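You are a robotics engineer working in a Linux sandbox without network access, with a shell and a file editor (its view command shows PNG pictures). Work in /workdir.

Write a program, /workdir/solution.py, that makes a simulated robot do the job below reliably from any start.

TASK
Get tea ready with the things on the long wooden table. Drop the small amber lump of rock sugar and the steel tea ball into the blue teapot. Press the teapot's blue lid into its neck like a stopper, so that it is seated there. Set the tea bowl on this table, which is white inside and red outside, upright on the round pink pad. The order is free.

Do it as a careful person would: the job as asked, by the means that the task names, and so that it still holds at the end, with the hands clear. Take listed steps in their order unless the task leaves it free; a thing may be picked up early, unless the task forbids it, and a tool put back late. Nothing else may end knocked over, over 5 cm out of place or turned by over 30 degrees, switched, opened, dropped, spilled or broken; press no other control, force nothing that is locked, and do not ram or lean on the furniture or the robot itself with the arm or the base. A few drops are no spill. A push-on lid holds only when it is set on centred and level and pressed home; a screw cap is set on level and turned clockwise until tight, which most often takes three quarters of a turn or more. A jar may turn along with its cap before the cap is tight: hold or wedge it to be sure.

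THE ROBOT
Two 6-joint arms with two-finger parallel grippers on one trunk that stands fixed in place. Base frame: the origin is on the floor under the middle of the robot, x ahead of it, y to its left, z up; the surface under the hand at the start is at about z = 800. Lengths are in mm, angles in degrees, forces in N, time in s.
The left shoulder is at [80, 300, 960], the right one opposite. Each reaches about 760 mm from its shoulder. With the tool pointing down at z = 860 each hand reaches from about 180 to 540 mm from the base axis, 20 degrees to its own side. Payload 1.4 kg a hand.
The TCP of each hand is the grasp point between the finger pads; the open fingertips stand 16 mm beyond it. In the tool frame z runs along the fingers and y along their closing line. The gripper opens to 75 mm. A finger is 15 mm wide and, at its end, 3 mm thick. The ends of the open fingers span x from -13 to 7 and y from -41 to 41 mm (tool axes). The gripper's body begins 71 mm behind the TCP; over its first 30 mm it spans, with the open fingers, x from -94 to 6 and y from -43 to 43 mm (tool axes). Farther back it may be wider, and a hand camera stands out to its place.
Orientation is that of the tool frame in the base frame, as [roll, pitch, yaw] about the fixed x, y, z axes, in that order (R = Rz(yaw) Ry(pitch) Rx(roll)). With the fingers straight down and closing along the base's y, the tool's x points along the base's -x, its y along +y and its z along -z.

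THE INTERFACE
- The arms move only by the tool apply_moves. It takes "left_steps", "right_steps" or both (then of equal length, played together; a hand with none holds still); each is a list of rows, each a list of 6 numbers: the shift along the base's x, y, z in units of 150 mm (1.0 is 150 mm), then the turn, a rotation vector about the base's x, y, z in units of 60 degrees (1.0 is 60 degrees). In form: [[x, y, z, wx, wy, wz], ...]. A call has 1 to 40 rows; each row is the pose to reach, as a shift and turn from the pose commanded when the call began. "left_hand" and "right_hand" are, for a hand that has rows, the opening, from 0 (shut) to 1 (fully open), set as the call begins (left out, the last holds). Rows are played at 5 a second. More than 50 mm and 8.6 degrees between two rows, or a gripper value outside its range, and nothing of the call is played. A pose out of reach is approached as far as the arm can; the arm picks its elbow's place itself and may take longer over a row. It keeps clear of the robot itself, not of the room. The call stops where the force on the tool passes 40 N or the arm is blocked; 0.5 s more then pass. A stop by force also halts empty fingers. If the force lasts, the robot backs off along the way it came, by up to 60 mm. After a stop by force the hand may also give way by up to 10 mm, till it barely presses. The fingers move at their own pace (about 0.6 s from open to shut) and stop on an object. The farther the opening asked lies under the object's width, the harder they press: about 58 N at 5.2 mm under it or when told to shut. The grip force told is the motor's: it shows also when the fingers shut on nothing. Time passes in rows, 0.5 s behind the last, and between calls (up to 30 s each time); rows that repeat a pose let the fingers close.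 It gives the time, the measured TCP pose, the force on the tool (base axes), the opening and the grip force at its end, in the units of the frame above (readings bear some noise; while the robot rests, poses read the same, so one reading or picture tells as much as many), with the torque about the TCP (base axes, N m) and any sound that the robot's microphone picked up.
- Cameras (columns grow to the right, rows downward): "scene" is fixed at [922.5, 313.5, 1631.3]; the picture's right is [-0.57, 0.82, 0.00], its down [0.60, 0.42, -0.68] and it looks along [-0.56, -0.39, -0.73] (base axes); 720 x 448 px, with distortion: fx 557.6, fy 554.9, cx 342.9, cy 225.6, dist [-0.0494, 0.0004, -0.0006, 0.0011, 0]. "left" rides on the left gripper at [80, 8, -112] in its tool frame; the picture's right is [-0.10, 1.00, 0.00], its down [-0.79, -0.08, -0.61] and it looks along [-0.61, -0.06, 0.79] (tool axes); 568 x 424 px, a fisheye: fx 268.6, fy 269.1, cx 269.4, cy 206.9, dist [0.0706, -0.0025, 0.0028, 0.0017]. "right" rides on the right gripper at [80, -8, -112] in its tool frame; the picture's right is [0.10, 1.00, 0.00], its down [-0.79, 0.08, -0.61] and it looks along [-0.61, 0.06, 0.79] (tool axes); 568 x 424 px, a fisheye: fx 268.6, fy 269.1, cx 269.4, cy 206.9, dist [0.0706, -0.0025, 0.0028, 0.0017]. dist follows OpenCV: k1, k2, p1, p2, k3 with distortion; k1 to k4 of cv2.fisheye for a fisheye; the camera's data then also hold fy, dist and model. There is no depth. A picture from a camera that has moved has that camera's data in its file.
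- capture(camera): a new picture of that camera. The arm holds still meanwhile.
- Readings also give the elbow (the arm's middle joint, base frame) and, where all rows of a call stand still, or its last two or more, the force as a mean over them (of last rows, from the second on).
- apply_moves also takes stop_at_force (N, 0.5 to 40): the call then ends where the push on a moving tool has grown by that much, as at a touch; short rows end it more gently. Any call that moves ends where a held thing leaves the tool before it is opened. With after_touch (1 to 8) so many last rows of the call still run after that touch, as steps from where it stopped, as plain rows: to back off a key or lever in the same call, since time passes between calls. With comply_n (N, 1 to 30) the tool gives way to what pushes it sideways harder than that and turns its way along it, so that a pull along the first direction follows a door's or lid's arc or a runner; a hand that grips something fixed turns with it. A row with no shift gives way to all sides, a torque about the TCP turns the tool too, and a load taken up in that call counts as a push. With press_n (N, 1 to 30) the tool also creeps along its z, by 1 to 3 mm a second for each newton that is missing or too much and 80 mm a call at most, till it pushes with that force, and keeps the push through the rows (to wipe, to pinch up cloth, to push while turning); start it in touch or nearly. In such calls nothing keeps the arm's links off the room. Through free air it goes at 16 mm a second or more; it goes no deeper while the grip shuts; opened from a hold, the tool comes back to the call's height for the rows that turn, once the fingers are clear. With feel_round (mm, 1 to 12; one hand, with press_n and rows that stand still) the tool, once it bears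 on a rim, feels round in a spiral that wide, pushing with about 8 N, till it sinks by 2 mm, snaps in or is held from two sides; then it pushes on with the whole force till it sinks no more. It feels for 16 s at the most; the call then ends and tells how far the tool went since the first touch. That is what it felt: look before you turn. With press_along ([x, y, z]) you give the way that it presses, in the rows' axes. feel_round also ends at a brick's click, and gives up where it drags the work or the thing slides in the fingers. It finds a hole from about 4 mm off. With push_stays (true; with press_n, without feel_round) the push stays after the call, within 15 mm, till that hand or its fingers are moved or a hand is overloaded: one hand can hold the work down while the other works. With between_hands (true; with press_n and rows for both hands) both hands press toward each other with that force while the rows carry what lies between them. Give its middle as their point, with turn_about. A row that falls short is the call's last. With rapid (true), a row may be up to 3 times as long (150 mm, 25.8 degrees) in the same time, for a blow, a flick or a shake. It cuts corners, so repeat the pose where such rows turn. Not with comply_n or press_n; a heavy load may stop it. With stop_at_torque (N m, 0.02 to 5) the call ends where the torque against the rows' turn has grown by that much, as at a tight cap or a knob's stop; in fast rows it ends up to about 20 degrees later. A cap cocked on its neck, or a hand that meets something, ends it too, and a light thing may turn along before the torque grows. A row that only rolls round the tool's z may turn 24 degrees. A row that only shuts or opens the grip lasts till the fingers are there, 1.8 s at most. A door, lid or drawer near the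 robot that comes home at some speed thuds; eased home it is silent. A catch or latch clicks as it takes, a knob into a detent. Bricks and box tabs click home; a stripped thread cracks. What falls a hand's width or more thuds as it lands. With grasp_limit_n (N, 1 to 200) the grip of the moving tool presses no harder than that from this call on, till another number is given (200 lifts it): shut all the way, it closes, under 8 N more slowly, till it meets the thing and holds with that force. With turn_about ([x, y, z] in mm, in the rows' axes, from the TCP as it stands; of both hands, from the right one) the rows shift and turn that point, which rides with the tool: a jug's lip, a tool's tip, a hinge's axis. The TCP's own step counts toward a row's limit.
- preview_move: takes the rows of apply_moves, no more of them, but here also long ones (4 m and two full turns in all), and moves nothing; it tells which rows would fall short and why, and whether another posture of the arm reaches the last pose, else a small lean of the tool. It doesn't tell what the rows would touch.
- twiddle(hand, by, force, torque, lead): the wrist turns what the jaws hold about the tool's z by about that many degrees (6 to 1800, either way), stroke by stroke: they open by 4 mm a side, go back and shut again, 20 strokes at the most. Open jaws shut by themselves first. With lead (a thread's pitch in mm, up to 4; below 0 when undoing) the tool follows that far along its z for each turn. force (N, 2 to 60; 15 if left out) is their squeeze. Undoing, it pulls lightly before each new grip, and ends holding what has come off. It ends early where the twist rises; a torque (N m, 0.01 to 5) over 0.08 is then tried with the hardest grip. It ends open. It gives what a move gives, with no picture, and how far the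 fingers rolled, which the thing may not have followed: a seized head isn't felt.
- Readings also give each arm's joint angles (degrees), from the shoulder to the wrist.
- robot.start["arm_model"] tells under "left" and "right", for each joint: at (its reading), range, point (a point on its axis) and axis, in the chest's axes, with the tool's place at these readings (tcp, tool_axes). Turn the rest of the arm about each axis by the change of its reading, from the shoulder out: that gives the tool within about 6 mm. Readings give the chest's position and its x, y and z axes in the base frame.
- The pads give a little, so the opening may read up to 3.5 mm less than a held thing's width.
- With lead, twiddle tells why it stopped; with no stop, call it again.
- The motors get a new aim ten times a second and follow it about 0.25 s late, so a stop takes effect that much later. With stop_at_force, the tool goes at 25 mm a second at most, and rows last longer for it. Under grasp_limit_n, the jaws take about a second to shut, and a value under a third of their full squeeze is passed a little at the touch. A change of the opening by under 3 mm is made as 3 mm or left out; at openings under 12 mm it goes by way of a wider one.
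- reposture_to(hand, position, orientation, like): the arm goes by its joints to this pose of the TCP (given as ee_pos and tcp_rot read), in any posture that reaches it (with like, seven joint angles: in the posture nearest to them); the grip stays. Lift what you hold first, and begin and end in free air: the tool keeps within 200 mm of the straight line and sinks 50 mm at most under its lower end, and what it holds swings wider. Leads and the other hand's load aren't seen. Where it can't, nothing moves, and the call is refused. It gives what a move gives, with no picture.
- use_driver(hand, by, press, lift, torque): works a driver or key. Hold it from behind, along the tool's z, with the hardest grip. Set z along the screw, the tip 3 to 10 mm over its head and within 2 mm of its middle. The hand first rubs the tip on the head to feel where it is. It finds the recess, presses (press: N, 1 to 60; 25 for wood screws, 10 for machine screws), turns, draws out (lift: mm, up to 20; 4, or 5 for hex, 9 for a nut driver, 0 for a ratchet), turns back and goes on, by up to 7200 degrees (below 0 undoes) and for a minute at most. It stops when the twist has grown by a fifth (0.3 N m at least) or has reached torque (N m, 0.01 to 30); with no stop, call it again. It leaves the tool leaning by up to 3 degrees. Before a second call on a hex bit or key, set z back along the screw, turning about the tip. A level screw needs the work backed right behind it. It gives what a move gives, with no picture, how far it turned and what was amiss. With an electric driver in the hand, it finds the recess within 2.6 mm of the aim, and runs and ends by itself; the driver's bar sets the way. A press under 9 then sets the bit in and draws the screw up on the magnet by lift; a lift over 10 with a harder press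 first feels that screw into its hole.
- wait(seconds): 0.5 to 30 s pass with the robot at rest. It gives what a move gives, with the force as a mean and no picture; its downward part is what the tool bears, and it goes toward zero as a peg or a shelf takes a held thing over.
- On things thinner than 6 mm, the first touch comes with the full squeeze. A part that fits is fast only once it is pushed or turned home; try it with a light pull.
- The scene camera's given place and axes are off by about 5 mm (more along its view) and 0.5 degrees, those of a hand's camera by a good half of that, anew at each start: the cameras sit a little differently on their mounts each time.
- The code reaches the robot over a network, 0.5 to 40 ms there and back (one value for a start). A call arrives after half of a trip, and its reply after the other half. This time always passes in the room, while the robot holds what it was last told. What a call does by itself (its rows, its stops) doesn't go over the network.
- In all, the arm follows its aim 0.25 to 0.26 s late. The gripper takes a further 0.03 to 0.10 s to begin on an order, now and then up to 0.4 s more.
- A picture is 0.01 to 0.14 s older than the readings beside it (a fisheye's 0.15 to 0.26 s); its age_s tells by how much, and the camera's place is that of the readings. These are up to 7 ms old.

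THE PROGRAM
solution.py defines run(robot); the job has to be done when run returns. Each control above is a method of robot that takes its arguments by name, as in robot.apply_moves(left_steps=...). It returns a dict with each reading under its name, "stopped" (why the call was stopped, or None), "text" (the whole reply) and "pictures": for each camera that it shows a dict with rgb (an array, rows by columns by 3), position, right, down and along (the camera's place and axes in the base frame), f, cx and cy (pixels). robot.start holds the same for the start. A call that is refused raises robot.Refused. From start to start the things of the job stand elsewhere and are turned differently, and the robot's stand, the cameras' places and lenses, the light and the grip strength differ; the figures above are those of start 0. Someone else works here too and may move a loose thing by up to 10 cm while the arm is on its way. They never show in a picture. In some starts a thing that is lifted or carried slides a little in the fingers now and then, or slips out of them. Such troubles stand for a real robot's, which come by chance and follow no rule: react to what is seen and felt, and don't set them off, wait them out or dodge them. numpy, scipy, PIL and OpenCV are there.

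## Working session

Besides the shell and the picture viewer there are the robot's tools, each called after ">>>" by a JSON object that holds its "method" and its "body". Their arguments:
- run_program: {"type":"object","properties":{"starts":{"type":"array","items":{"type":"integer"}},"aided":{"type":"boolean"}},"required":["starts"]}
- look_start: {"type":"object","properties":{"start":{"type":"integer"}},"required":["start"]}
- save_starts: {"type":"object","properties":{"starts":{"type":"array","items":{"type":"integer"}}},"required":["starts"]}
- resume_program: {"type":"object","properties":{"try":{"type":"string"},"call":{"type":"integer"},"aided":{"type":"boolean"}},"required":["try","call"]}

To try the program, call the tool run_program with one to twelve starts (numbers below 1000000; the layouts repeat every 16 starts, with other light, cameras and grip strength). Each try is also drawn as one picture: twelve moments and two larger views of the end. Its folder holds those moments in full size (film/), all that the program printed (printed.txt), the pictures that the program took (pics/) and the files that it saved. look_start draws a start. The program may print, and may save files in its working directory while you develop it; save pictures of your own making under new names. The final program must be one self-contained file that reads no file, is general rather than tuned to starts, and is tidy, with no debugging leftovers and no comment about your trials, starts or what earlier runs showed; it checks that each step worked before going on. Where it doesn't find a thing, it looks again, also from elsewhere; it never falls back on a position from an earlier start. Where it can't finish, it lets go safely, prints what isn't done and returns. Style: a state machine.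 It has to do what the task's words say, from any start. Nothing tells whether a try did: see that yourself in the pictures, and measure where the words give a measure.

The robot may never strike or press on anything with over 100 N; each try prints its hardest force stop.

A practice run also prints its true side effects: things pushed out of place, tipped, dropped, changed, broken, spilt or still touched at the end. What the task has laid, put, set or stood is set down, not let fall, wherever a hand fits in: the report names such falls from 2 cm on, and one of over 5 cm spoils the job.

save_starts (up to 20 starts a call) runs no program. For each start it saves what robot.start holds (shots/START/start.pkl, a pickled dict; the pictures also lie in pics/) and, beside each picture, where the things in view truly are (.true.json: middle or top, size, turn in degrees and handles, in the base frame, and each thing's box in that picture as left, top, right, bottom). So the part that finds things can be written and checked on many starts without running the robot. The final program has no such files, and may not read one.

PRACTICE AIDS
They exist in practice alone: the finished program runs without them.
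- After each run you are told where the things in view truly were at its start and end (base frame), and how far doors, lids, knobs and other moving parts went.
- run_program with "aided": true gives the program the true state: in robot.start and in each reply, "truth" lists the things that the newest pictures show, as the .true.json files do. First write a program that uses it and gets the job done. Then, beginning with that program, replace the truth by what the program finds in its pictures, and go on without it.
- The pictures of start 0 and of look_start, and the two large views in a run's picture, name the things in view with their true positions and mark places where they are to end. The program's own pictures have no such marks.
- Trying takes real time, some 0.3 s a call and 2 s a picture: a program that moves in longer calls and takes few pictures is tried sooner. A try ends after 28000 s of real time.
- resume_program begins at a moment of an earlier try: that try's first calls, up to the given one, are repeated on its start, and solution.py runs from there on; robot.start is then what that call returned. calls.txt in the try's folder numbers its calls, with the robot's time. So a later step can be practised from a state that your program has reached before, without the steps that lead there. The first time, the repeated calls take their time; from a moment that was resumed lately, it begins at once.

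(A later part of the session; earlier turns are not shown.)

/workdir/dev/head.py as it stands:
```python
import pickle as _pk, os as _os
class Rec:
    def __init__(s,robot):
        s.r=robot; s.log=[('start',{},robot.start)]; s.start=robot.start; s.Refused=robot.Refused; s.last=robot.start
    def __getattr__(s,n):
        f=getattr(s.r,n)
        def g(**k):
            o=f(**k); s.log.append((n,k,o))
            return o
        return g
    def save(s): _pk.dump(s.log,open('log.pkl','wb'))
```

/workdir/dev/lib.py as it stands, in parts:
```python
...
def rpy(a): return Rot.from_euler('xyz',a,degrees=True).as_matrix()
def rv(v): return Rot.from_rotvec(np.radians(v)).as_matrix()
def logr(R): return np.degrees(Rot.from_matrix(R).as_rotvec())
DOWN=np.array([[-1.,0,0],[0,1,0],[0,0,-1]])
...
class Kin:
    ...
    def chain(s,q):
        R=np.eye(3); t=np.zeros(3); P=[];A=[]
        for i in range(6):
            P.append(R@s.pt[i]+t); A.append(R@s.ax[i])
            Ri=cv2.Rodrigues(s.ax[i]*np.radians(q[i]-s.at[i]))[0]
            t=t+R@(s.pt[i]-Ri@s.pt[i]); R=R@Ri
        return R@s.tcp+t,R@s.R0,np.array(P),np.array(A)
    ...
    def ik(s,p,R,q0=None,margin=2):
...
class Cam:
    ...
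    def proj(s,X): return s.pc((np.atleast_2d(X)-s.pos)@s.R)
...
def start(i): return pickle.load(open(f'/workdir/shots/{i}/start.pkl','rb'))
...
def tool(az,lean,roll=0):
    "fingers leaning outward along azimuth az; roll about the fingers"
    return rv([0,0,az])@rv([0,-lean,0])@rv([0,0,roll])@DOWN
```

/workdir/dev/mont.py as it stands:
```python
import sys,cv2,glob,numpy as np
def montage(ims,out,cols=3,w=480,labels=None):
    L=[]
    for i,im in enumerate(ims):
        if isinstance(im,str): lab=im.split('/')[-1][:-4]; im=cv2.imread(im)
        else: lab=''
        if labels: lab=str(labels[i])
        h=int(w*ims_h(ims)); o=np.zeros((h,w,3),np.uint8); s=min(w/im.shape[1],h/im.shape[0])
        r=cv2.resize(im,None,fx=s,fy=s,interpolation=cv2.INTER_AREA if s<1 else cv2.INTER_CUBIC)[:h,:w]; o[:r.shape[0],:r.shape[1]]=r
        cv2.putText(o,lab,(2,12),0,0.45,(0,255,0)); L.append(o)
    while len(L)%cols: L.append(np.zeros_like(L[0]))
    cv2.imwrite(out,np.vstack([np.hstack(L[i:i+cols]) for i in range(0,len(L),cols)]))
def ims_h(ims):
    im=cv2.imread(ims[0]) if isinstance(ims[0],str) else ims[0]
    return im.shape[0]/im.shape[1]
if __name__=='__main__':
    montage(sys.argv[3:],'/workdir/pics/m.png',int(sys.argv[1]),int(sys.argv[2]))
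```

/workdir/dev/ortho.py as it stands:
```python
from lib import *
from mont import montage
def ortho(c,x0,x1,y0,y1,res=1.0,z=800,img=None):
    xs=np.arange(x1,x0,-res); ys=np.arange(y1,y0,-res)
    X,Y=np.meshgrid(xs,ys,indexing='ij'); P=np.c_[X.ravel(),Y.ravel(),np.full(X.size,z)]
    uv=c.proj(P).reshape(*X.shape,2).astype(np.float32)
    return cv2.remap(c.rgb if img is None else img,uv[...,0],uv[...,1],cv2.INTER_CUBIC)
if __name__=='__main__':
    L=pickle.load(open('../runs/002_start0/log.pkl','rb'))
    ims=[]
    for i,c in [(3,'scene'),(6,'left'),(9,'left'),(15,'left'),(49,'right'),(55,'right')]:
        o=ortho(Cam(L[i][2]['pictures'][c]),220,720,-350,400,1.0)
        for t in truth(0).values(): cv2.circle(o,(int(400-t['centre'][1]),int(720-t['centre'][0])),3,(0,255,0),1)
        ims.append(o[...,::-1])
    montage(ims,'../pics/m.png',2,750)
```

View /workdir/pics/m.png

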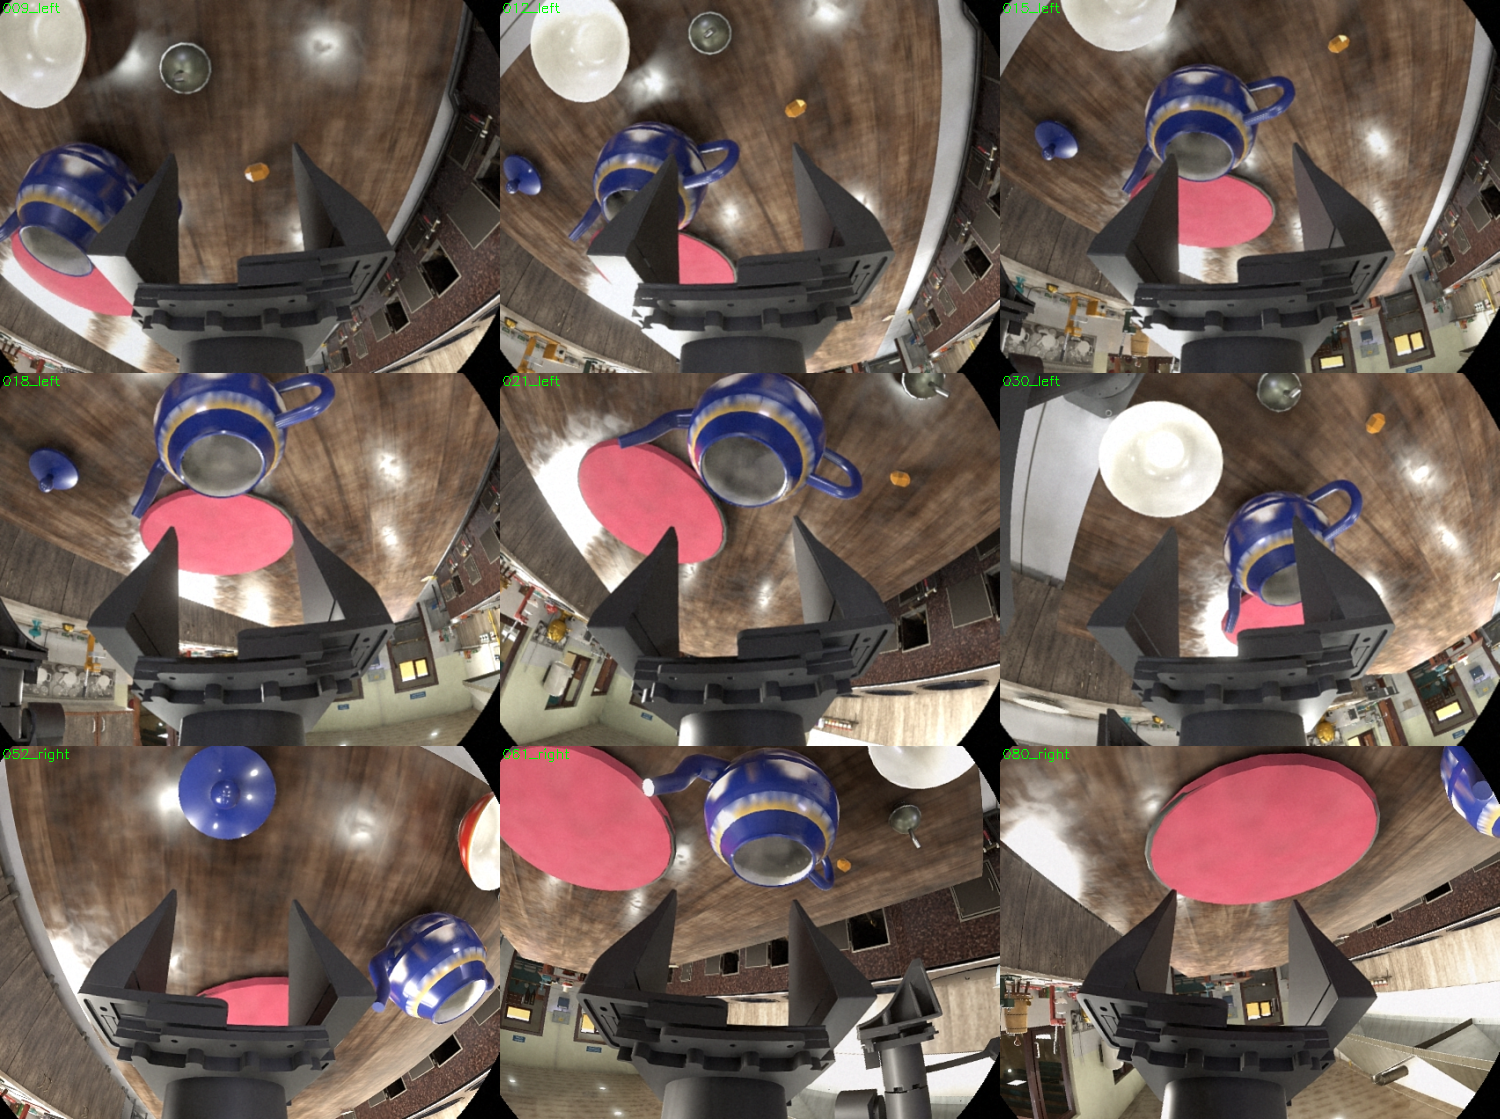

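```bash
cd /workdir/dev; sed -i "s/(49,'right'),(55,'right')/(48,'right'),(54,'right')/" ortho.py; rm ../pics/m.png; python3 ortho.py
```

```text
(no output)
```

View /workdir/pics/m.png

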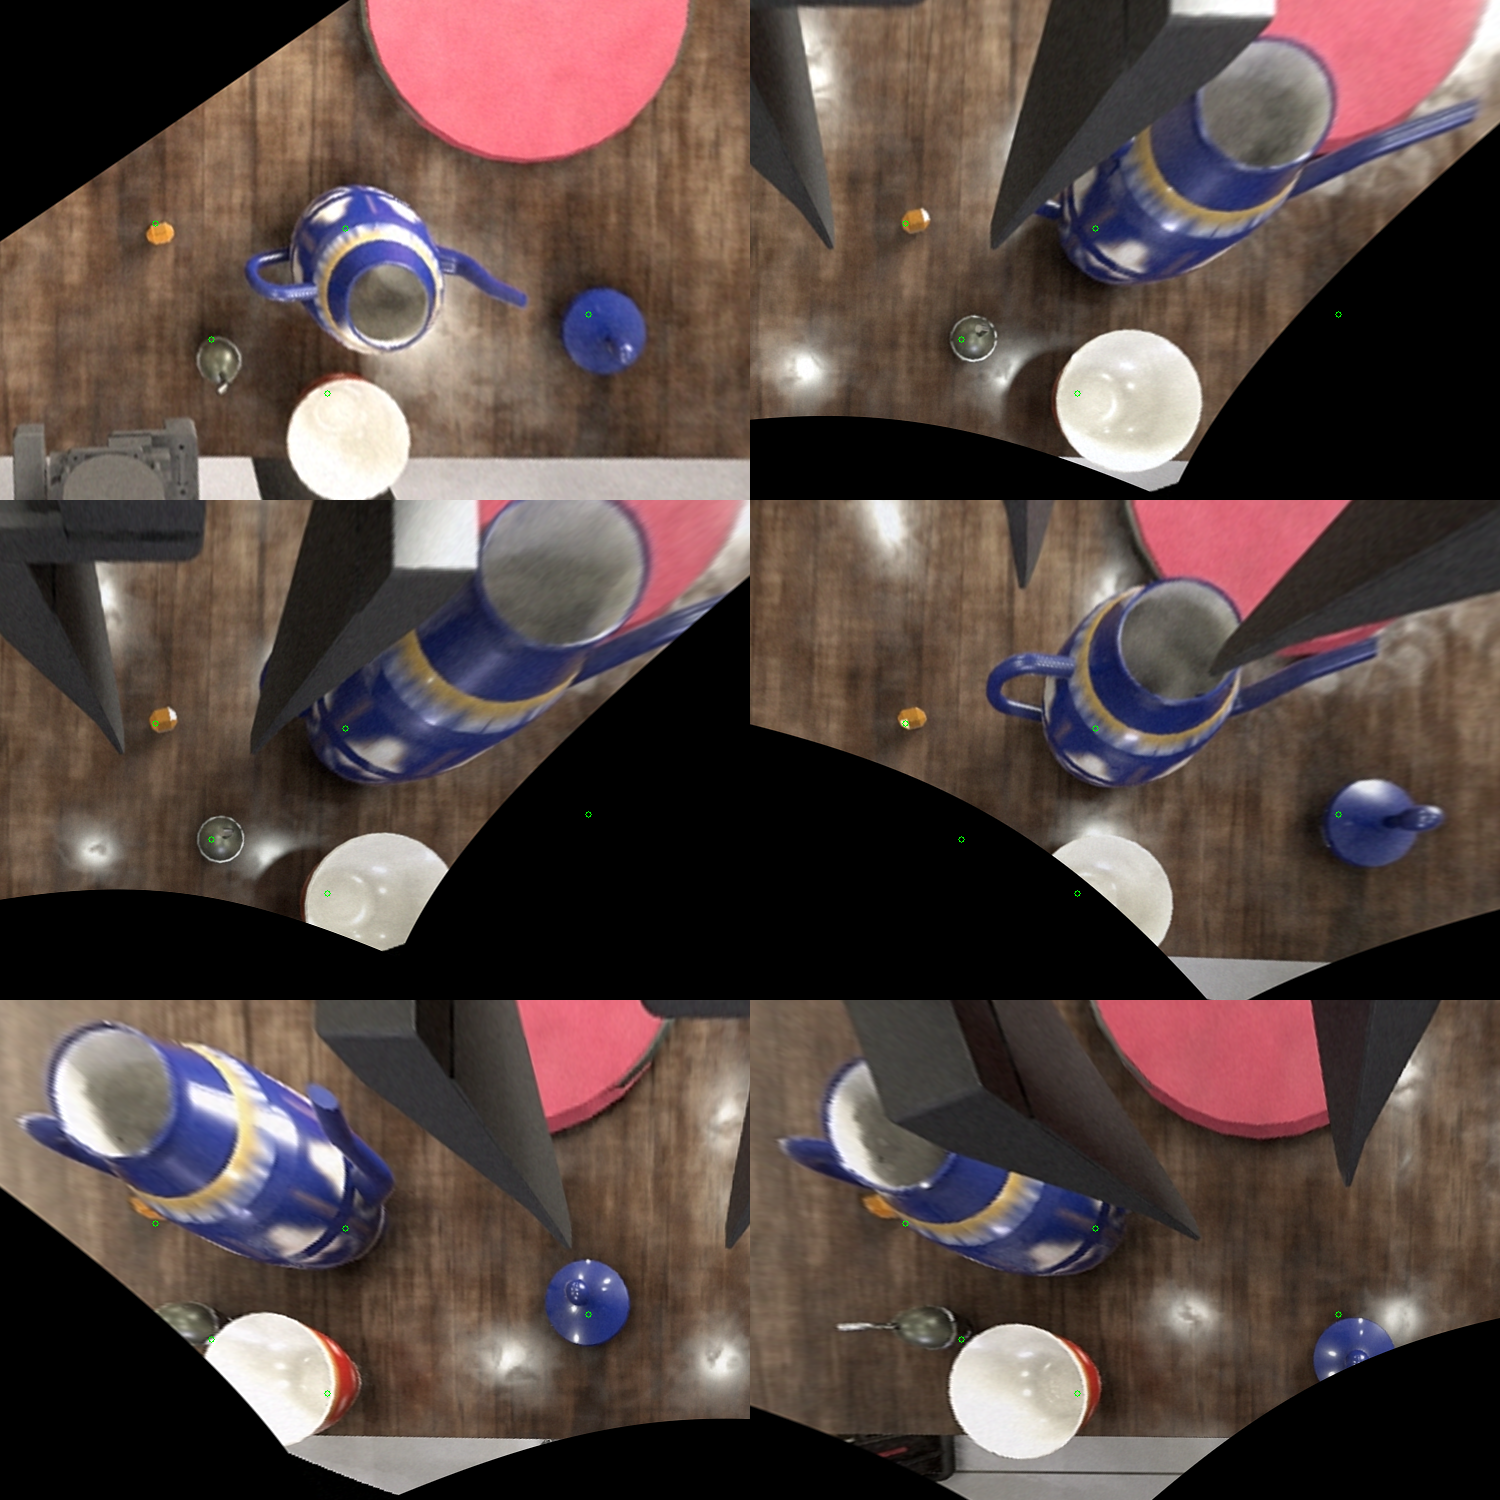

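```bash
cd /workdir/dev; cat > ba.py <<'E'
from lib import *
from ortho import ortho
from mont import montage
import copy,sys
from scipy.sparse import lil_matrix
X0,X1,Y0,Y1=230,1000,-600,650
def wood(c):
    im=cv2.GaussianBlur(c.rgb,(0,0),1.2).astype(np.float32)+1
    r,g,b=im[...,0],im[...,1],im[...,2]
    m=(r>b*1.10)&(r>g*1.02)&(g>b*0.97)&(r<g*1.7)&(r<b*2.6)&(r<215)&(r>20)
    m=cv2.morphologyEx(m.astype(np.uint8),cv2.MORPH_CLOSE,np.ones((3,3)))
    m=cv2.morphologyEx(m,cv2.MORPH_OPEN,np.ones((9,9)))
    return cv2.erode(m,np.ones((5,5)),borderValue=0)
def tex(c,res,s0,s1):
    if not hasattr(c,'w'): c.w=wood(c); c.g=np.log(c.rgb.astype(np.float32)@np.float32([.5,.4,.1])+5)
    xs=np.arange(X1,X0,-res); ys=np.arange(Y1,Y0,-res)
    X,Y=np.meshgrid(xs,ys,indexing='ij'); P=np.c_[X.ravel(),Y.ravel(),np.full(X.size,800)]
    uv=c.proj(P).reshape(*X.shape,2).astype(np.float32)
    d=np.linalg.norm(P-c.pos,axis=1).reshape(X.shape); foot=d*d/(c.pos[2]-800)/c.K[0,0]
    m=cv2.remap(c.w,uv[...,0],uv[...,1],cv2.INTER_NEAREST).astype(np.float32)*(foot<5)
    g=cv2.remap(c.g,uv[...,0],uv[...,1],cv2.INTER_LINEAR)
    bl=lambda a,s:cv2.GaussianBlur(a*m,(0,0),s/res)/(cv2.GaussianBlur(m,(0,0),s/res)+1e-4)
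    h=bl(g,s0)-bl(g,s1); h=h/np.sqrt(bl(h*h,s1*1.5)+1e-4)
    return (h*m).astype(np.float32),m
def match(A,B,res,half,search,step,thr):
    a,ma=A; b,mb=B; h=int(half/res); s=int(search/res); out=[]
    both=cv2.blur(ma*mb,(2*h+1,2*h+1)); own=cv2.blur(ma,(2*h+1,2*h+1))
    for i in range(h+s,a.shape[0]-h-s,int(step/res)):
        for j in range(h+s,a.shape[1]-h-s,int(step/res)):
            if both[i,j]<0.7 or own[i,j]<0.85: continue
            r=cv2.matchTemplate(b[i-h-s:i+h+s+1,j-h-s:j+h+s+1],a[i-h:i+h+1,j-h:j+h+1],cv2.TM_CCORR_NORMED)
            _,v,_,(u,w)=cv2.minMaxLoc(r)
            if v<thr or min(u,w)==0 or max(u,w)==2*s: continue
            du=(r[w,u-1]-r[w,u+1])/(2*(r[w,u-1]-2*v+r[w,u+1])); dw=(r[w-1,u]-r[w+1,u])/(2*(r[w-1,u]-2*v+r[w+1,u]))
            out.append([X1-i*res,Y1-j*res,X1-(i+w+dw-s)*res,Y1-(j+u+du-s)*res,v])
    return np.array(out).reshape(-1,5)
def Z(p): return np.c_[p,np.full(len(p),800.)]
def moved(c,x):
    d=copy.copy(c); d.R=rv(x[3:])@c.R; d.pos=c.pos+x[:3]; return d
def hit(pos,v): return (pos+v*((800-pos[2])/v[:,2])[:,None])[:,:2]
def register(c,ref,verbose=False):
    for res,s0,s1,half,search,thr,sc in [(2,2,12,30,44,0.45,[10,5,3]),(2,2,12,30,20,0.45,[4,2]),(1,1.3,8,22,6,0.45,[1.5,1])]:
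        M=match(tex(c,res,s0,s1),ref[res],res,half,search,20,thr)
        if len(M)<8: return c,0,0
        v=Z(M[:,:2])-c.pos; x=np.zeros(6)
        for f in sc:
            def fun(x):
                e=hit(c.pos+x[:3],v@rv(x[3:]).T)-M[:,2:4]
                return np.r_[e.ravel(),x[:3]/30,x[3:]/10]
            x=least_squares(fun,x,loss='cauchy',f_scale=f).x
        e=np.linalg.norm(fun(x)[:-6].reshape(-1,2),axis=1); c=moved(c,x)
        if verbose: print(len(M),(e<2*f).sum(),np.median(e).round(2),np.median(M[:,4]).round(2),x.round(1))
    return c,(e<2).sum(),np.median(e)
def bundle(cams,fixed):
    for it in range(2):
        T=[tex(c,1,1.0,7) for c in cams]; P=[]
        for i in range(len(cams)):
            for j in range(i):
                if (T[i][1]*T[j][1]).sum()<8000: continue
                M=match(T[i],T[j],1,20,5 if it==0 else 3,40,0.6)
                if len(M)>3: P.append((i,j,Z(M[:,:2])-cams[i].pos,Z(M[:,2:4])-cams[j].pos))
        def fun(x):
            x=x.reshape(-1,6); Rs=[rv(a[3:]) for a in x]; out=[]
            for i,j,a,b in P:
                A=Z(hit(cams[i].pos+x[i,:3],a@Rs[i].T)); B=Z(hit(cams[j].pos+x[j,:3],b@Rs[j].T))
                sc=(cams[i].pos[2]-800+cams[j].pos[2]-800)/(cams[i].pos[2]-800+x[i,2]+cams[j].pos[2]-800+x[j,2])
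                out.append((A-B)[:,:2].ravel()*sc)
            return np.r_[np.concatenate(out),x[fixed,:3]*0.2,x[fixed,3:]*1,x.ravel()*0.01]
        r=least_squares(fun,np.zeros(6*len(cams)),loss='cauchy',f_scale=0.5,max_nfev=15)
        cams=[moved(c,x) for c,x in zip(cams,r.x.reshape(-1,6))]
        print('ba',len(r.fun),np.median(abs(r.fun)).round(2),np.abs(r.x.reshape(-1,6)).max(0).round(1))
    return cams
if __name__=='__main__':
    L=pickle.load(open(sys.argv[1]+'/log.pkl','rb'))
    sc=Cam(L[3][2]['pictures']['scene']); ref={2:tex(sc,2,2,12),1:tex(sc,1,1.3,8)}
    items=[]
    for i,(n,k,o) in enumerate(L):
        if n!='capture' and 'left_ee_pos' in o: rd=o
        if n=='capture' and k['camera']!='scene':
            s=k['camera']; c0=Cam(o['pictures'][s]); c,ni,e=register(c0,ref)
            if ni>=12: items.append((i,s,c0,c,{a:b for a,b in rd.items() if a!='pictures'}))
            else: print('fail',i,ni)
    cams=bundle([sc]+[a[3] for a in items],0)
    print('scene',(cams[0].pos-sc.pos).round(1),logr(cams[0].R@sc.R.T).round(2))
    out=[]
    for (i,s,c0,c1,rd),c in zip(items,cams[1:]):
        p=np.array(rd[s+'_ee_pos']); R=rpy(rd[s+'_tcp_rot']); dR=c.R@c0.R.T; tp=c.pos+dR@(p-c0.pos)
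        print(i,s,'dp',(tp-p).round(1),'rot',logr(dR).round(1),'tool',(R.T@logr(dR)).round(1),'single',(c1.pos-c.pos).round(1),logr(c1.R@c.R.T).round(1),np.array(rd[s+'_joint angles'])[J].round())
        out.append((i,s,c0,c,rd))
    pickle.dump((cams[0],out),open(sys.argv[1]+'/ba.pkl','wb'))
E
time python3 ba.py ../runs/002_start0
```

```text
fail 42 11
fail 81 0
ba 16032 0.2 [9.4 3.  6.9 0.4 1.  0.9]
ba 16456 0.19 [1.8 0.7 0.9 0.1 0.2 0.3]
scene [-2.3 -2.9  5.4] [ 0.24 -0.3  -0.06]
6 left dp [-4.4  0.5  3.7] rot [1.2 0.1 1.6] tool [-1.2  0.1 -1.6] single [-0.3 -0.3 -0.8] [-0.1  0.  -0.1] [ 7. 26. 79. 75. 90.  7.]
9 left dp [-4.1  0.4  3.1] rot [1.3 0.1 1.7] tool [-1.3  0.1 -1.7] single [-0.2 -0.5 -0.8] [-0.1 -0.  -0. ] [11. 34. 78. 68. 90. 11.]
12 left dp [-2.9 -0.7  3.2] rot [ 1.4 -0.2  1.7] tool [-1.4  0.2 -1.7] single [ 0.4 -0.1 -0.2] [-0.1  0.2 -0.1] [17. 44. 48. 88. 90. -2.]
15 left dp [-4.4 -1.1  2. ] rot [1.2 0.1 1.7] tool [-1.4  0.5 -1.4] single [0.3 0.2 0.4] [-0.   0.2 -0.1] [25. 34. 56. 76. 90. -0.]
18 left dp [-5.3 -1.1  1.6] rot [0.9 0.2 1.8] tool [-1.4  0.6 -1.3] single [0.3 0.1 0.8] [-0.   0.3 -0.1] [28. 35. 55. 65. 90.  0.]
21 left dp [-6.6 -1.4  0. ] rot [1.1 0.4 1.5] tool [-1.6 -0.3 -1.1] single [-0.2  0.2 -0.3] [-0.1  0.1 -0.1] [25. 33. 61. 62. 89. 42.]
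24 left dp [-5.8 -2.7  1. ] rot [0.8 0.2 1.8] tool [-0.6  1.3 -1.4] single [-0.7 -0.1  0.9] [ 0.   0.1 -0. ] [ 33.  33.  61.  62.  92. -40.]
27 left dp [-4.  -2.5  1.7] rot [ 1.3 -0.4  1.7] tool [-1.4  0.9 -1.4] single [0.6 0.2 0.7] [-0.   0.3 -0.1] [ 35.  44.  38.  87.  94. -14.]
30 left dp [-4.7 -1.1  1.4] rot [ 1.3 -0.4  1.7] tool [-1.4  0.9 -1.4] single [-0.4  0.3  0.2] [-0.1  0.1 -0.1] [ 36.  23.  82.  65.  94. -13.]
33 left dp [-5.4 -1.   2.5] rot [ 1.6 -0.7  1.3] tool [-1.2 -1.3 -1.3] single [-1.7  0.5 -0.4] [-0.1 -0.1 -0.2] [ 32.  29.  72.  80. 101.  64.]
36 left dp [-7.1 -3.3  2.9] rot [1.1 0.2 1.5] tool [ 0.3  1.1 -1.5] single [-0.7 -0.3 -0.1] [-0.  0. -0.] [ 20.   7. 103.  63.  81. -88.]
39 left dp [-6.9 -4.   2.2] rot [-0.1  0.4  1.4] tool [-0.5  0.7 -1.2] single [-2.7 -1.3  0.1] [ 0.2 -0.2  0.3] [ 13.  31.  79.  30.  95. -17.]
45 left dp [-5.  -2.7  4.1] rot [0.6 0.2 1.5] tool [-0.8  0.5 -1.4] single [ 0.6 -0.3 -0.8] [-0.1  0.2 -0.1] [  3.  23.  74.  74.  93. -16.]
48 right dp [-7.3 -6.3  5.5] rot [0.8 2.6 0.7] tool [-0.8  2.6 -0.7] single [-1.7 -0.5  0.5] [-0. -0. -0.] [ 7. 25. 79. 75. 90.  7.]
51 right dp [-5.8 -8.4  5. ] rot [0.2 2.8 0.6] tool [-0.2  2.8 -0.6] single [-1.2 -0.4  0.7] [-0.1  0.1 -0.1] [15. 34. 78. 68. 90. 15.]
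54 right dp [-6.2 -9.7  4.4] rot [-0.2  2.8  0.6] tool [-0.8  2.7 -0.6] single [-0.8 -0.2  0.1] [-0.   0.1  0. ] [21. 44. 50. 85. 90.  2.]
57 right dp [ -8.1 -12.4  -0.9] rot [-1.6  2.8  1.1] tool [-0.4  3.2 -1. ] single [-0.3  0.1 -0.2] [-0.   0.1 -0. ] [33. 38. 50. 72. 91.  3.]
60 right dp [ -6.9 -14.3  -5.9] rot [-2.3  2.5  1.3] tool [-0.3  3.4 -1.3] single [-0.5  0.5 -0.4] [-0.1  0.  -0. ] [38. 38. 55. 54. 91.  2.]
63 right dp [ -6.4 -14.6  -7.2] rot [-2.7  2.5  1.2] tool [-2.6  2.5 -1.4] single [0.7 0.8 7.2] [-0.4  1.  -0.3] [ 41.  35.  61.  50.  93. -40.]
66 right dp [ -8.4 -11.7  -5.2] rot [-2.2  2.4  1.5] tool [ 1.9  2.6 -1.5] single [-0.2  0.4  0.4] [-0.1  0.1 -0.1] [34. 34. 62. 50. 89. 44.]
69 right dp [ -6.  -13.2  -0.2] rot [-1.5  2.5  0.7] tool [ 0.2  3.  -0.4] single [-0.9  0.3 -0.2] [-0.1 -0.  -0.1] [38. 45. 35. 85. 87. 14.]
72 right dp [-7.5 -9.1  3.9] rot [-0.4  2.5  0.9] tool [-2.7  0.2 -0.4] single [-1.6 -0.4  0.3] [-0.1 -0.1  0. ] [ 23.  20.  85.  77.  79. -72.]
75 right dp [-8.4 -6.3  2.8] rot [-0.1  2.8  1.2] tool [ 1.8  2.1 -1.3] single [-0.8 -0.5  1.6] [0.  0.2 0.1] [15. 23. 83. 64. 96. 59.]
78 right dp [-9.8 -7.8 -4.4] rot [-0.7  2.9  1.4] tool [ 0.1  3.1 -1.1] single [-0.4 -0.8 -0.5] [ 0.1 -0.   0.2] [10. 32. 77. 30. 88. 16.]
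84 right dp [ -7.1 -13.2  -9.8] rot [-1.5  2.8  0.9] tool [-3.   1.2 -0.6] single [-7.6 -0.2 -1.3] [ 0.2 -0.8 -0.7] [ 15.  49.  58.  22.  78. -64.]
87 right dp [-8.8 -3.9  3.5] rot [0.9 2.6 1.2] tool [-0.4  2.9 -0.9] single [-1.1 -1.9 -0.4] [ 0.2 -0.   0.2] [-1. 24. 71. 74. 88. 14.]
real	1m36.414s
user	1m41.489s
sys	0m2.993s
```

```bash
cd /workdir/dev; cat > fitarm.py <<'E'
from lib import *
import sys
L=pickle.load(open(sys.argv[1]+'/log.pkl','rb')); sc,items=pickle.load(open(sys.argv[1]+'/ba.pkl','rb'))
for side in ['left','right']:
    k=Kin(L[0][2],side); A=[];b=[];G=[]
    for i,s,c0,c,rd in items:
        if s!=side: continue
        q=np.array(rd[s+'_joint angles'])[J]; p,R,P,Ax=k.chain(q)
        pr=np.array(rd[s+'_ee_pos']); Rr=rpy(rd[s+'_tcp_rot'])
        dR=c.R@c0.R.T; tp=c.pos+dR@(pr-c0.pos)
        Jm=np.vstack([np.cross(Ax,p-P).T*np.pi/180,Ax.T*4])
        ms=[(1,0.5*(P[1]+P[2]),1.4),(2,0.5*(P[2]+P[3]),1.0),(3,P[4],0.4),(4,P[5],0.4),(5,p-R[:,2]*90-R[:,0]*35,0.7)]
        tau=np.array([sum(m*9.81e-3*np.cross(c_-P[j],[0,0,-1])@Ax[j] for l,c_,m in ms if l>=j) for j in range(6)])
        mount=np.vstack([np.c_[R,np.zeros((3,3))],np.c_[np.zeros((3,3)),R*4]])
        base=np.vstack([np.c_[np.eye(3),np.cross([0,0,1],p-[450,0,0])*np.pi/180],np.c_[np.zeros((3,3)),[0,0,4]]])
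        A.append(np.c_[Jm,Jm*tau*0.15,mount*[2,2,2,.3,.3,.3],base*[5,5,2,.5]]); b.append(np.r_[tp-pr,logr(dR)*4])
        G.append(np.r_[p-pr,logr(R@Rr.T)])
    print('fk vs read',np.abs(G).max(0).round(2))
    A=np.vstack(A); b=np.concatenate(b)
    for name,cols in [('off',list(range(6))+list(range(12,22))),('off+flex',list(range(22)))]:
        B=A[:,cols]; x=np.linalg.solve(B.T@B+0.5*np.eye(len(cols)),B.T@b); r=(b-B@x).reshape(-1,6)/[1,1,1,4,4,4]
        print(side,name,x.round(2),'\n rms',r.std(0).round(2),'max',abs(r).max(0).round(2))
E
python3 fitarm.py ../runs/002_start0
cd /workdir; cat > dev/ex2.py <<'E'
def run(robot):
    rb=Rec(robot)
    try: go(rb)
    finally: rb.save()
def go(rb):
    K={s:Kin(rb.start,s) for s in ['left','right']}
    cmd={s:(np.array(rb.start[s+'_ee_pos']),rpy(rb.start[s+'_tcp_rot'])) for s in ['left','right']}
    def move(side,p,R,show=False,**k):
        p=np.array(p,float); p0,R0=cmd[side]; d=p-p0; w=logr(R@R0.T)
        if K[side].ik(p,R)[1]>0.5: print('unreachable',p); return
        n=int(max(1,np.ceil(np.linalg.norm(d)/25),np.ceil(np.linalg.norm(w)/6)))
        rows=[list(np.r_[d/150,w/60]*(i+1)/n) for i in range(n)]
        o=rb.apply_moves(**{side+'_steps':rows+[rows[-1]]*2},**k)
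        cmd[side]=(p,R)
        if 'out of reach' in o['text']:
            print('short',p); cmd[side]=(np.array(o[side+'_ee_pos']),rpy(o[side+'_tcp_rot']))
        if show:
            qc=K[side].ik(p,R)[0]; qr=K[side].ik(np.array(o[side+'_ee_pos']),rpy(o[side+'_tcp_rot']))[0]
            print(np.round(p),np.round(np.array(o[side+'_ee_pos'])-p,1),qc.round(1),(qr-qc).round(2),o[side+'_mean force'])
        return o
    move('left',[398,303,1000],DOWN); move('right',[398,-303,1000],DOWN)
    rb.capture(camera='scene')
    for z in [960,958,956,954,956,958,960,963,966,969,972,975]: move('left',[420,280,z],DOWN,True)
    for x in [422,424,426,428,426,424,422,420,418,416]: move('left',[x,280,975],DOWN,True)
    for y in [282,284,286,284,282,280,278,276]: move('left',[416,y,975],DOWN,True)
    L=[([440,250,900],-20,0,0),([400,260,850],-60,10,0),([390,250,870],-90,15,0),([350,250,900],-90,0,0),([360,180,930],-70,0,0),([370,130,930],-70,0,0),([400,150,960],-25,5,0),([470,80,970],-28,15,0),([490,50,985],-28,30,0),([520,40,1000],-28,30,0),([420,200,1000],-20,10,0)]
    for p,a,l,r in L:
        move('left',p,tool(a,l,r)); rb.capture(camera='left')
    move('left',[450,150,1000],tool(-20,20,0)); rb.capture(camera='scene')
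    L=[([400,-300,900],0,0,0),([380,-280,870],40,5,0),([360,-290,850],60,10,0),([340,-260,900],60,0,0),([320,-100,900],70,0,0),([310,-50,880],80,10,0),([340,-60,960],60,10,0),([420,-50,980],60,40,0),([420,-50,1020],60,50,0)]
    for p,a,l,r in L:
        move('right',p,tool(a,l,r)); rb.capture(camera='right')
    move('left',[450,150,1000],tool(-20,20,90)); rb.capture(camera='right'); rb.capture(camera='scene')
    for g in [0.5,0.25,0]:
        o=move('left',[450,150,1000],tool(-20,20,90),left_hand=g); rb.wait(seconds=0.5); rb.capture(camera='left'); print(o['left_finger_gap'],o['left_finger_force'])
    rb.capture(camera='right')
E
cat dev/lib.py dev/head.py dev/ex2.py > solution.py
```

```text
fk vs read [0.53 0.5  0.39 0.07 0.13 0.1 ]
left off [ 0.63  0.18  0.2   0.28  1.28  1.68 -0.94  1.15 -1.62 -0.51 -0.65 -0.64
 -0.73 -0.35  0.42  0.31] 
 rms [0.59 0.87 0.88 0.24 0.12 0.21] max [1.23 1.26 1.43 0.44 0.26 0.46]
left off+flex [ 0.64 -0.39 -0.11  0.27  1.29  1.7   0.    0.26  0.56  0.79  0.05  0.01
 -0.96  1.17 -1.03 -0.5  -0.63 -0.64 -0.66 -0.38  0.63  0.28] 
 rms [0.53 0.9  0.86 0.24 0.06 0.21] max [1.07 1.47 1.6  0.44 0.22 0.46]
fk vs read [0.62 0.7  0.49 0.09 0.1  0.1 ]
right off [-0.65  0.78 -0.67  2.81 -0.69 -1.32  0.45  0.76 -3.06 -0.71  0.33 -0.48
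  0.23 -0.66 -0.71  0.24] 
 rms [0.95 0.78 0.99 0.26 0.22 0.23] max [1.76 1.51 2.07 0.55 0.46 0.43]
right off+flex [-0.66  0.   -0.85  2.64 -0.73 -1.33  0.    0.29  0.47  2.27 -0.05  0.01
  0.47  0.74 -1.83 -0.54  0.55 -0.48  0.27 -0.65 -0.2   0.25] 
 rms [0.86 0.76 1.03 0.2  0.09 0.23] max [1.51 1.11 1.95 0.47 0.2  0.43]
```

>>> {"method": "run_program", "body": {"starts": [0], "aided": true}}

```text
start 0: the program ran to its end; ended at 89 s after 88 calls; force stops 0; side effects: none; picture: runs/003_start0/film.png
truly, at the start (base frame, mm): rock sugar lump middle [497.0, 245.0, 808.0], turned -77.0 degrees; teapot middle [492.0, 55.0, 858.0], turned -89.0 degrees; filled tea ball middle [381.0, 189.0, 832.0], turned 103.0 degrees; teapot lid middle [406.0, -188.0, 827.0], turned 71.0 degrees; tea bowl middle [327.0, 73.0, 827.0], turned 141.0 degrees; quilted pot pad middle [740.0, -115.0, 807.0]
truly, at the end (base frame, mm): rock sugar lump middle [497.0, 245.0, 808.0], turned -77.0 degrees; teapot middle [492.0, 55.0, 858.0], turned -89.0 degrees; filled tea ball middle [381.0, 189.0, 832.0], turned 103.0 degrees; teapot lid middle [406.0, -188.0, 827.0], turned 71.0 degrees; tea bowl middle [327.0, 73.0, 827.0], turned 141.0 degrees; quilted pot pad middle [740.0, -115.0, 807.0]
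, 0.55, -1.21]
[420. 280. 972.] [0.1 1.2 1.3] [ 2.9 30.3 67.9 81.8 90.   2.9] [-0.08 -0.38  0.22 -0.23  0.22 -0.08] [-6.1, 0.51, -2.51]
[420. 280. 975.] [0.6 1.  2. ] [ 2.9 30.4 67.  82.6 90.   2.9] [-0.05 -0.33 -0.03 -0.12  0.22 -0.05] [-6.92, 0.96, -3.09]
[422. 280. 975.] [0.1 0.8 1.9] [ 2.9 31.  66.2 82.8 90.   2.8] [-0.02 -0.36  0.05 -0.08  0.22 -0.02] [-5.51, 0.71, -1.85]
[424. 280. 975.] [-0.2  0.9  1.7] [ 2.8 31.5 65.4 83.1 90.   2.8] [-0.04 -0.45  0.24 -0.18  0.22 -0.04] [-6.19, 0.68, -2.56]
[426. 280. 975.] [0.  0.7 2. ] [ 2.8 32.  64.5 83.5 90.   2.8] [-0.01 -0.38  0.07 -0.08  0.22 -0.01] [-7.53, 0.8, -2.87]
[428. 280. 975.] [-0.3  0.6  1.8] [ 2.8 32.6 63.6 83.8 90.   2.8] [ 0.01 -0.47  0.26 -0.18  0.22  0.01] [-6.46, 0.44, -2.64]
[426. 280. 975.] [0.8 0.8 1.1] [ 2.8 32.  64.5 83.5 90.   2.8] [-0.03  0.03 -0.34  0.12  0.21 -0.03] [4.65, -0.1, 2.31]
[424. 280. 975.] [-0.5  0.9 -2.7] [ 2.8 31.5 65.4 83.1 90.   2.8] [-0.01  0.46  0.02  0.14  0.27 -0.01] [5.35, -0.21, 1.78]
[422. 280. 975.] [ 0.5  0.8 -4.1] [ 2.9 31.  66.2 82.8 90.   2.8] [-0.01  0.91 -0.33  0.23  0.26 -0.01] [7.74, -0.39, 2.44]
[420. 280. 975.] [ 0.8  0.8 -3.3] [ 2.9 30.4 67.  82.6 90.   2.9] [-0.01  1.01 -0.66  0.46  0.26 -0.01] [6.48, -0.01, 1.72]
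[418. 280. 975.] [ 0.5  1.  -3.8] [ 2.9 29.9 67.9 82.3 90.   2.9] [-0.04  0.91 -0.38  0.28  0.26 -0.04] [7.35, -0.2, 1.95]
[416. 280. 975.] [ 0.1  0.9 -3.9] [ 2.9 29.3 68.7 82.  90.   2.9] [-0.02  0.8  -0.18  0.2   0.26 -0.02] [7.08, 0.05, 2.42]
[416. 282. 975.] [ 0.  -0.6 -3.9] [ 2.6 29.3 68.7 82.  90.   2.6] [ 0.19  0.79 -0.17  0.19  0.26  0.19] [4.71, -0.43, 0.81]
[416. 284. 975.] [ 0.2 -1.3 -3.6] [ 2.3 29.3 68.7 82.  90.   2.3] [ 0.27  0.86 -0.34  0.29  0.26  0.47] [2.78, -0.69, 0.53]
[416. 286. 975.] [ 0.1 -1.9 -4.1] [ 2.  29.3 68.8 82.  90.   2. ] [ 0.36  0.72 -0.03  0.02  0.27  0.56] [6.02, -0.96, 1.72]
[416. 284. 975.] [-0.1 -0.4 -4. ] [ 2.3 29.3 68.7 82.  90.   2.3] [0.16 0.65 0.05 0.01 0.27 0.26] [2.35, -0.33, -0.02]
[416. 282. 975.] [-0.1  0.5 -3.5] [ 2.6 29.3 68.7 82.  90.   2.6] [ 0.04  0.65 -0.07  0.13  0.27  0.04] [3.11, 0.23, 0.08]
[416. 280. 975.] [-0.1  1.8 -3.8] [ 2.9 29.3 68.7 82.  90.   2.9] [-0.15  0.63  0.04  0.05  0.27 -0.15] [1.19, 0.42, -0.85]
[416. 278. 975.] [-0.2  2.  -3.6] [ 3.2 29.4 68.6 82.  90.   3.2] [-0.18  0.61  0.03  0.08  0.26 -0.18] [3.69, 0.41, -0.04]
[416. 276. 975.] [-0.4  1.9 -3.3] [ 3.5 29.4 68.6 82.  90.   3.5] [-0.15  0.56  0.03  0.13  0.26 -0.25] [3.57, 0.55, 0.7]
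38.2 0.0
19.1 0.0
0.0 44.6
```

```bash
cd /workdir/dev; grep -i "unreach\|short" ../runs/003_start0/printed.txt; time python3 ba.py ../runs/003_start0 | cut -c1-150; cd ../runs/003_start0/pics; ls *.png | tr '\n' ' '; python3 /workdir/dev/mont.py 4 400 $(ls *left.png | sed -n '2,12p') $(ls *right.png | sed -n '2,10p')
```

```text
fail 75 0
fail 77 0
fail 88 0
ba 9628 0.19 [8.  8.2 2.9 1.5 0.9 0.3]
ba 9628 0.19 [0.3 0.7 0.5 0.1 0.1 0. ]
scene [-0.3 -0.2  0.3] [ 0.18 -0.27  0.01]
35 left dp [0.8 1.3 1.9] rot [ 1.1 -0.   1.8] tool [-1.   0.3 -1.8] single [-4.8 -2.2  0.8] [-0.   0.1 -0. ] [  8.  35.  75.  69.  90. -11.]
37 left dp [-0.6 -1.4  1.8] rot [0.9 0.3 1.5] tool [-0.4  0.9 -1.4] single [-4.2 -1.8  1.2] [ 0.1  0.3 -0.3] [  9.  22. 108.  44.  82. -51.]
39 left dp [-1.7 -1.7  1.9] rot [0.9 0.5 1.5] tool [ 0.1  0.9 -1.6] single [-6.7 -2.   0.6] [ 0.  -0.3  0.2] [  9.  18. 109.  51.  76. -81.]
41 left dp [-0.8 -0.6  1.7] rot [ 0.8 -0.1  1.6] tool [-0.2  0.8 -1.6] single [-4.8 -2.   0.7] [-0.   0.1 -0. ] [ 18.  10. 112.  57.  90. -72.]
43 left dp [ 0.8 -0.4  1.3] rot [ 1.2 -0.5  1.6] tool [-0.9  0.9 -1.6] single [-5.8 -2.7  1.6] [ 0.1  0.  -0. ] [ 27.  19.  94.  68.  90. -43.]
45 left dp [ 1.2 -0.1  1.1] rot [ 1.3 -0.5  1.6] tool [-1.   1.1 -1.6] single [-5.4 -2.6  1.6] [ 0.1  0.1 -0.1] [ 33.  26.  84.  70.  90. -37.]
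47 left dp [ 0.4 -0.2  1.1] rot [ 1.4 -0.2  1.4] tool [-1.4  0.4 -1.3] single [-5.3 -1.9  1.1] [-0.1  0.1 -0.2] [24. 27. 75. 73. 90. -1.]
49 left dp [0.7 1.4 0.6] rot [1.2 0.1 1.8] tool [-1.5  0.6 -1.5] single [-4.6 -2.3  1.7] [-0.   0.2 -0.1] [28. 42. 48. 75. 90.  0.]
51 left dp [-0.6  2.  -1. ] rot [0.9 0.3 1.8] tool [-1.4  0.7 -1.3] single [-5.1 -2.7  2. ] [ 0.   0.2 -0.1] [30. 34. 62. 55. 91.  2.]
53 left dp [-2.2 -1.   0.5] rot [0.8 0.3 1.6] tool [-1.3  0.6 -1.1] single [-4.2 -2.6  2.1] [ 0.   0.3 -0.1] [30. 45. 39. 66. 91.  2.]
55 left dp [-0.2 -0.6  1.6] rot [1.1 0.1 1.5] tool [-1.2  0.5 -1.4] single [-5.  -1.9  1.3] [-0.   0.1 -0.1] [16. 24. 70. 76. 89. -4.]
59 right dp [-1.5 -1.   4.6] rot [1.3 2.6 0.7] tool [-1.3  2.6 -0.7] single [-7.3 -5.   1.5] [-0.  -0.1 -0. ] [-0. 26. 90. 64. 90. -0.]
61 right dp [-2.9 -2.1  2.7] rot [0.6 2.8 0.7] tool [-2.3  1.8 -0.6] single [-6.7 -6.1  0.7] [ 0.1 -0.1  0.1] [  6.  20. 107.  50.  88. -33.]
63 right dp [-3.3 -0.4  2.3] rot [0.6 2.7 1. ] tool [-2.8  0.8 -0.6] single [-7.1 -6.3  0.7] [ 0.1 -0.1  0.2] [  4.  14. 119.  42.  82. -55.]
65 right dp [-1.8 -2.6  2.9] rot [0.4 2.8 0.7] tool [-2.6  1.1 -0.7] single [-7.3 -5.7  1.3] [-0.  -0.1  0.1] [ 14.  12. 111.  58.  90. -46.]
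67 right dp [ 0.5 -9.   2. ] rot [-1.5  2.6  0.7] tool [-1.9  2.2 -0.7] single [-5.9 -4.   2. ] [-0.2  0.2  0.1] [ 41.  22.  96.  61.  90. -29.]
69 right dp [  0.6 -12.   -0.5] rot [-2.2  2.4  0.9] tool [-2.   2.6 -0.6] single [-6.8 -4.4  0.6] [ 0.1 -0.1 -0.1] [ 46.  22. 101.  49.  85. -33.]
71 right dp [-1.7 -8.4  1.2] rot [-1.8  2.8  1.3] tool [-1.7  3.  -1. ] single [-8.3 -3.6  0.3] [-0.  -0.4 -0.1] [ 42.  22.  82.  67.  86. -19.]
73 right dp [-3.7 -8.6 -5.6] rot [-1.8  2.2  1.4] tool [-1.7  2.6 -0.4] single [ 0.9 -9.  -3.3] [1.6 1.  0.2] [ 30.  14.  95.  36.  72. -24.]
81 left dp [-3.4  2.7 -1.5] rot [1.  0.7 1.6] tool [-1.  -1.2 -1.3] single [-5.5 -2.6  0.8] [-0.  -0.1 -0.1] [14. 15. 87. 59. 88. 84.]
84 left dp [-3.6  2.6 -1.7] rot [1.  0.7 1.5] tool [-1.  -1.2 -1.2] single [-5.6 -2.6  0.8] [-0.  -0.1 -0.1] [14. 15. 87. 59. 88. 84.]
87 left dp [-3.3  2.7 -1.4] rot [1.  0.7 1.6] tool [-1.  -1.2 -1.3] single [-5.8 -2.4  0.8] [-0.1 -0.1 -0.1] [14. 15. 87. 59. 88. 84.]
000_left.png 000_right.png 000_scene.png 003_scene.png 041_left.png 043_left.png 046_left.png 048_left.png 050_left.png 052_left.png 055_left.png 057_left.png 059_left.png 061_left.png 064_left.png 066_scene.png 068_right.png 070_right.png 073_right.png 075_right.png 077_right.png 080_right.png 082_right.png 084_right.png 087_right.png 089_right.png 090_scene.png 093_left.png 096_left.png 100_left.png 101_right.png 
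real	1m5.924s
user	1m11.825s
sys	0m2.297s
```

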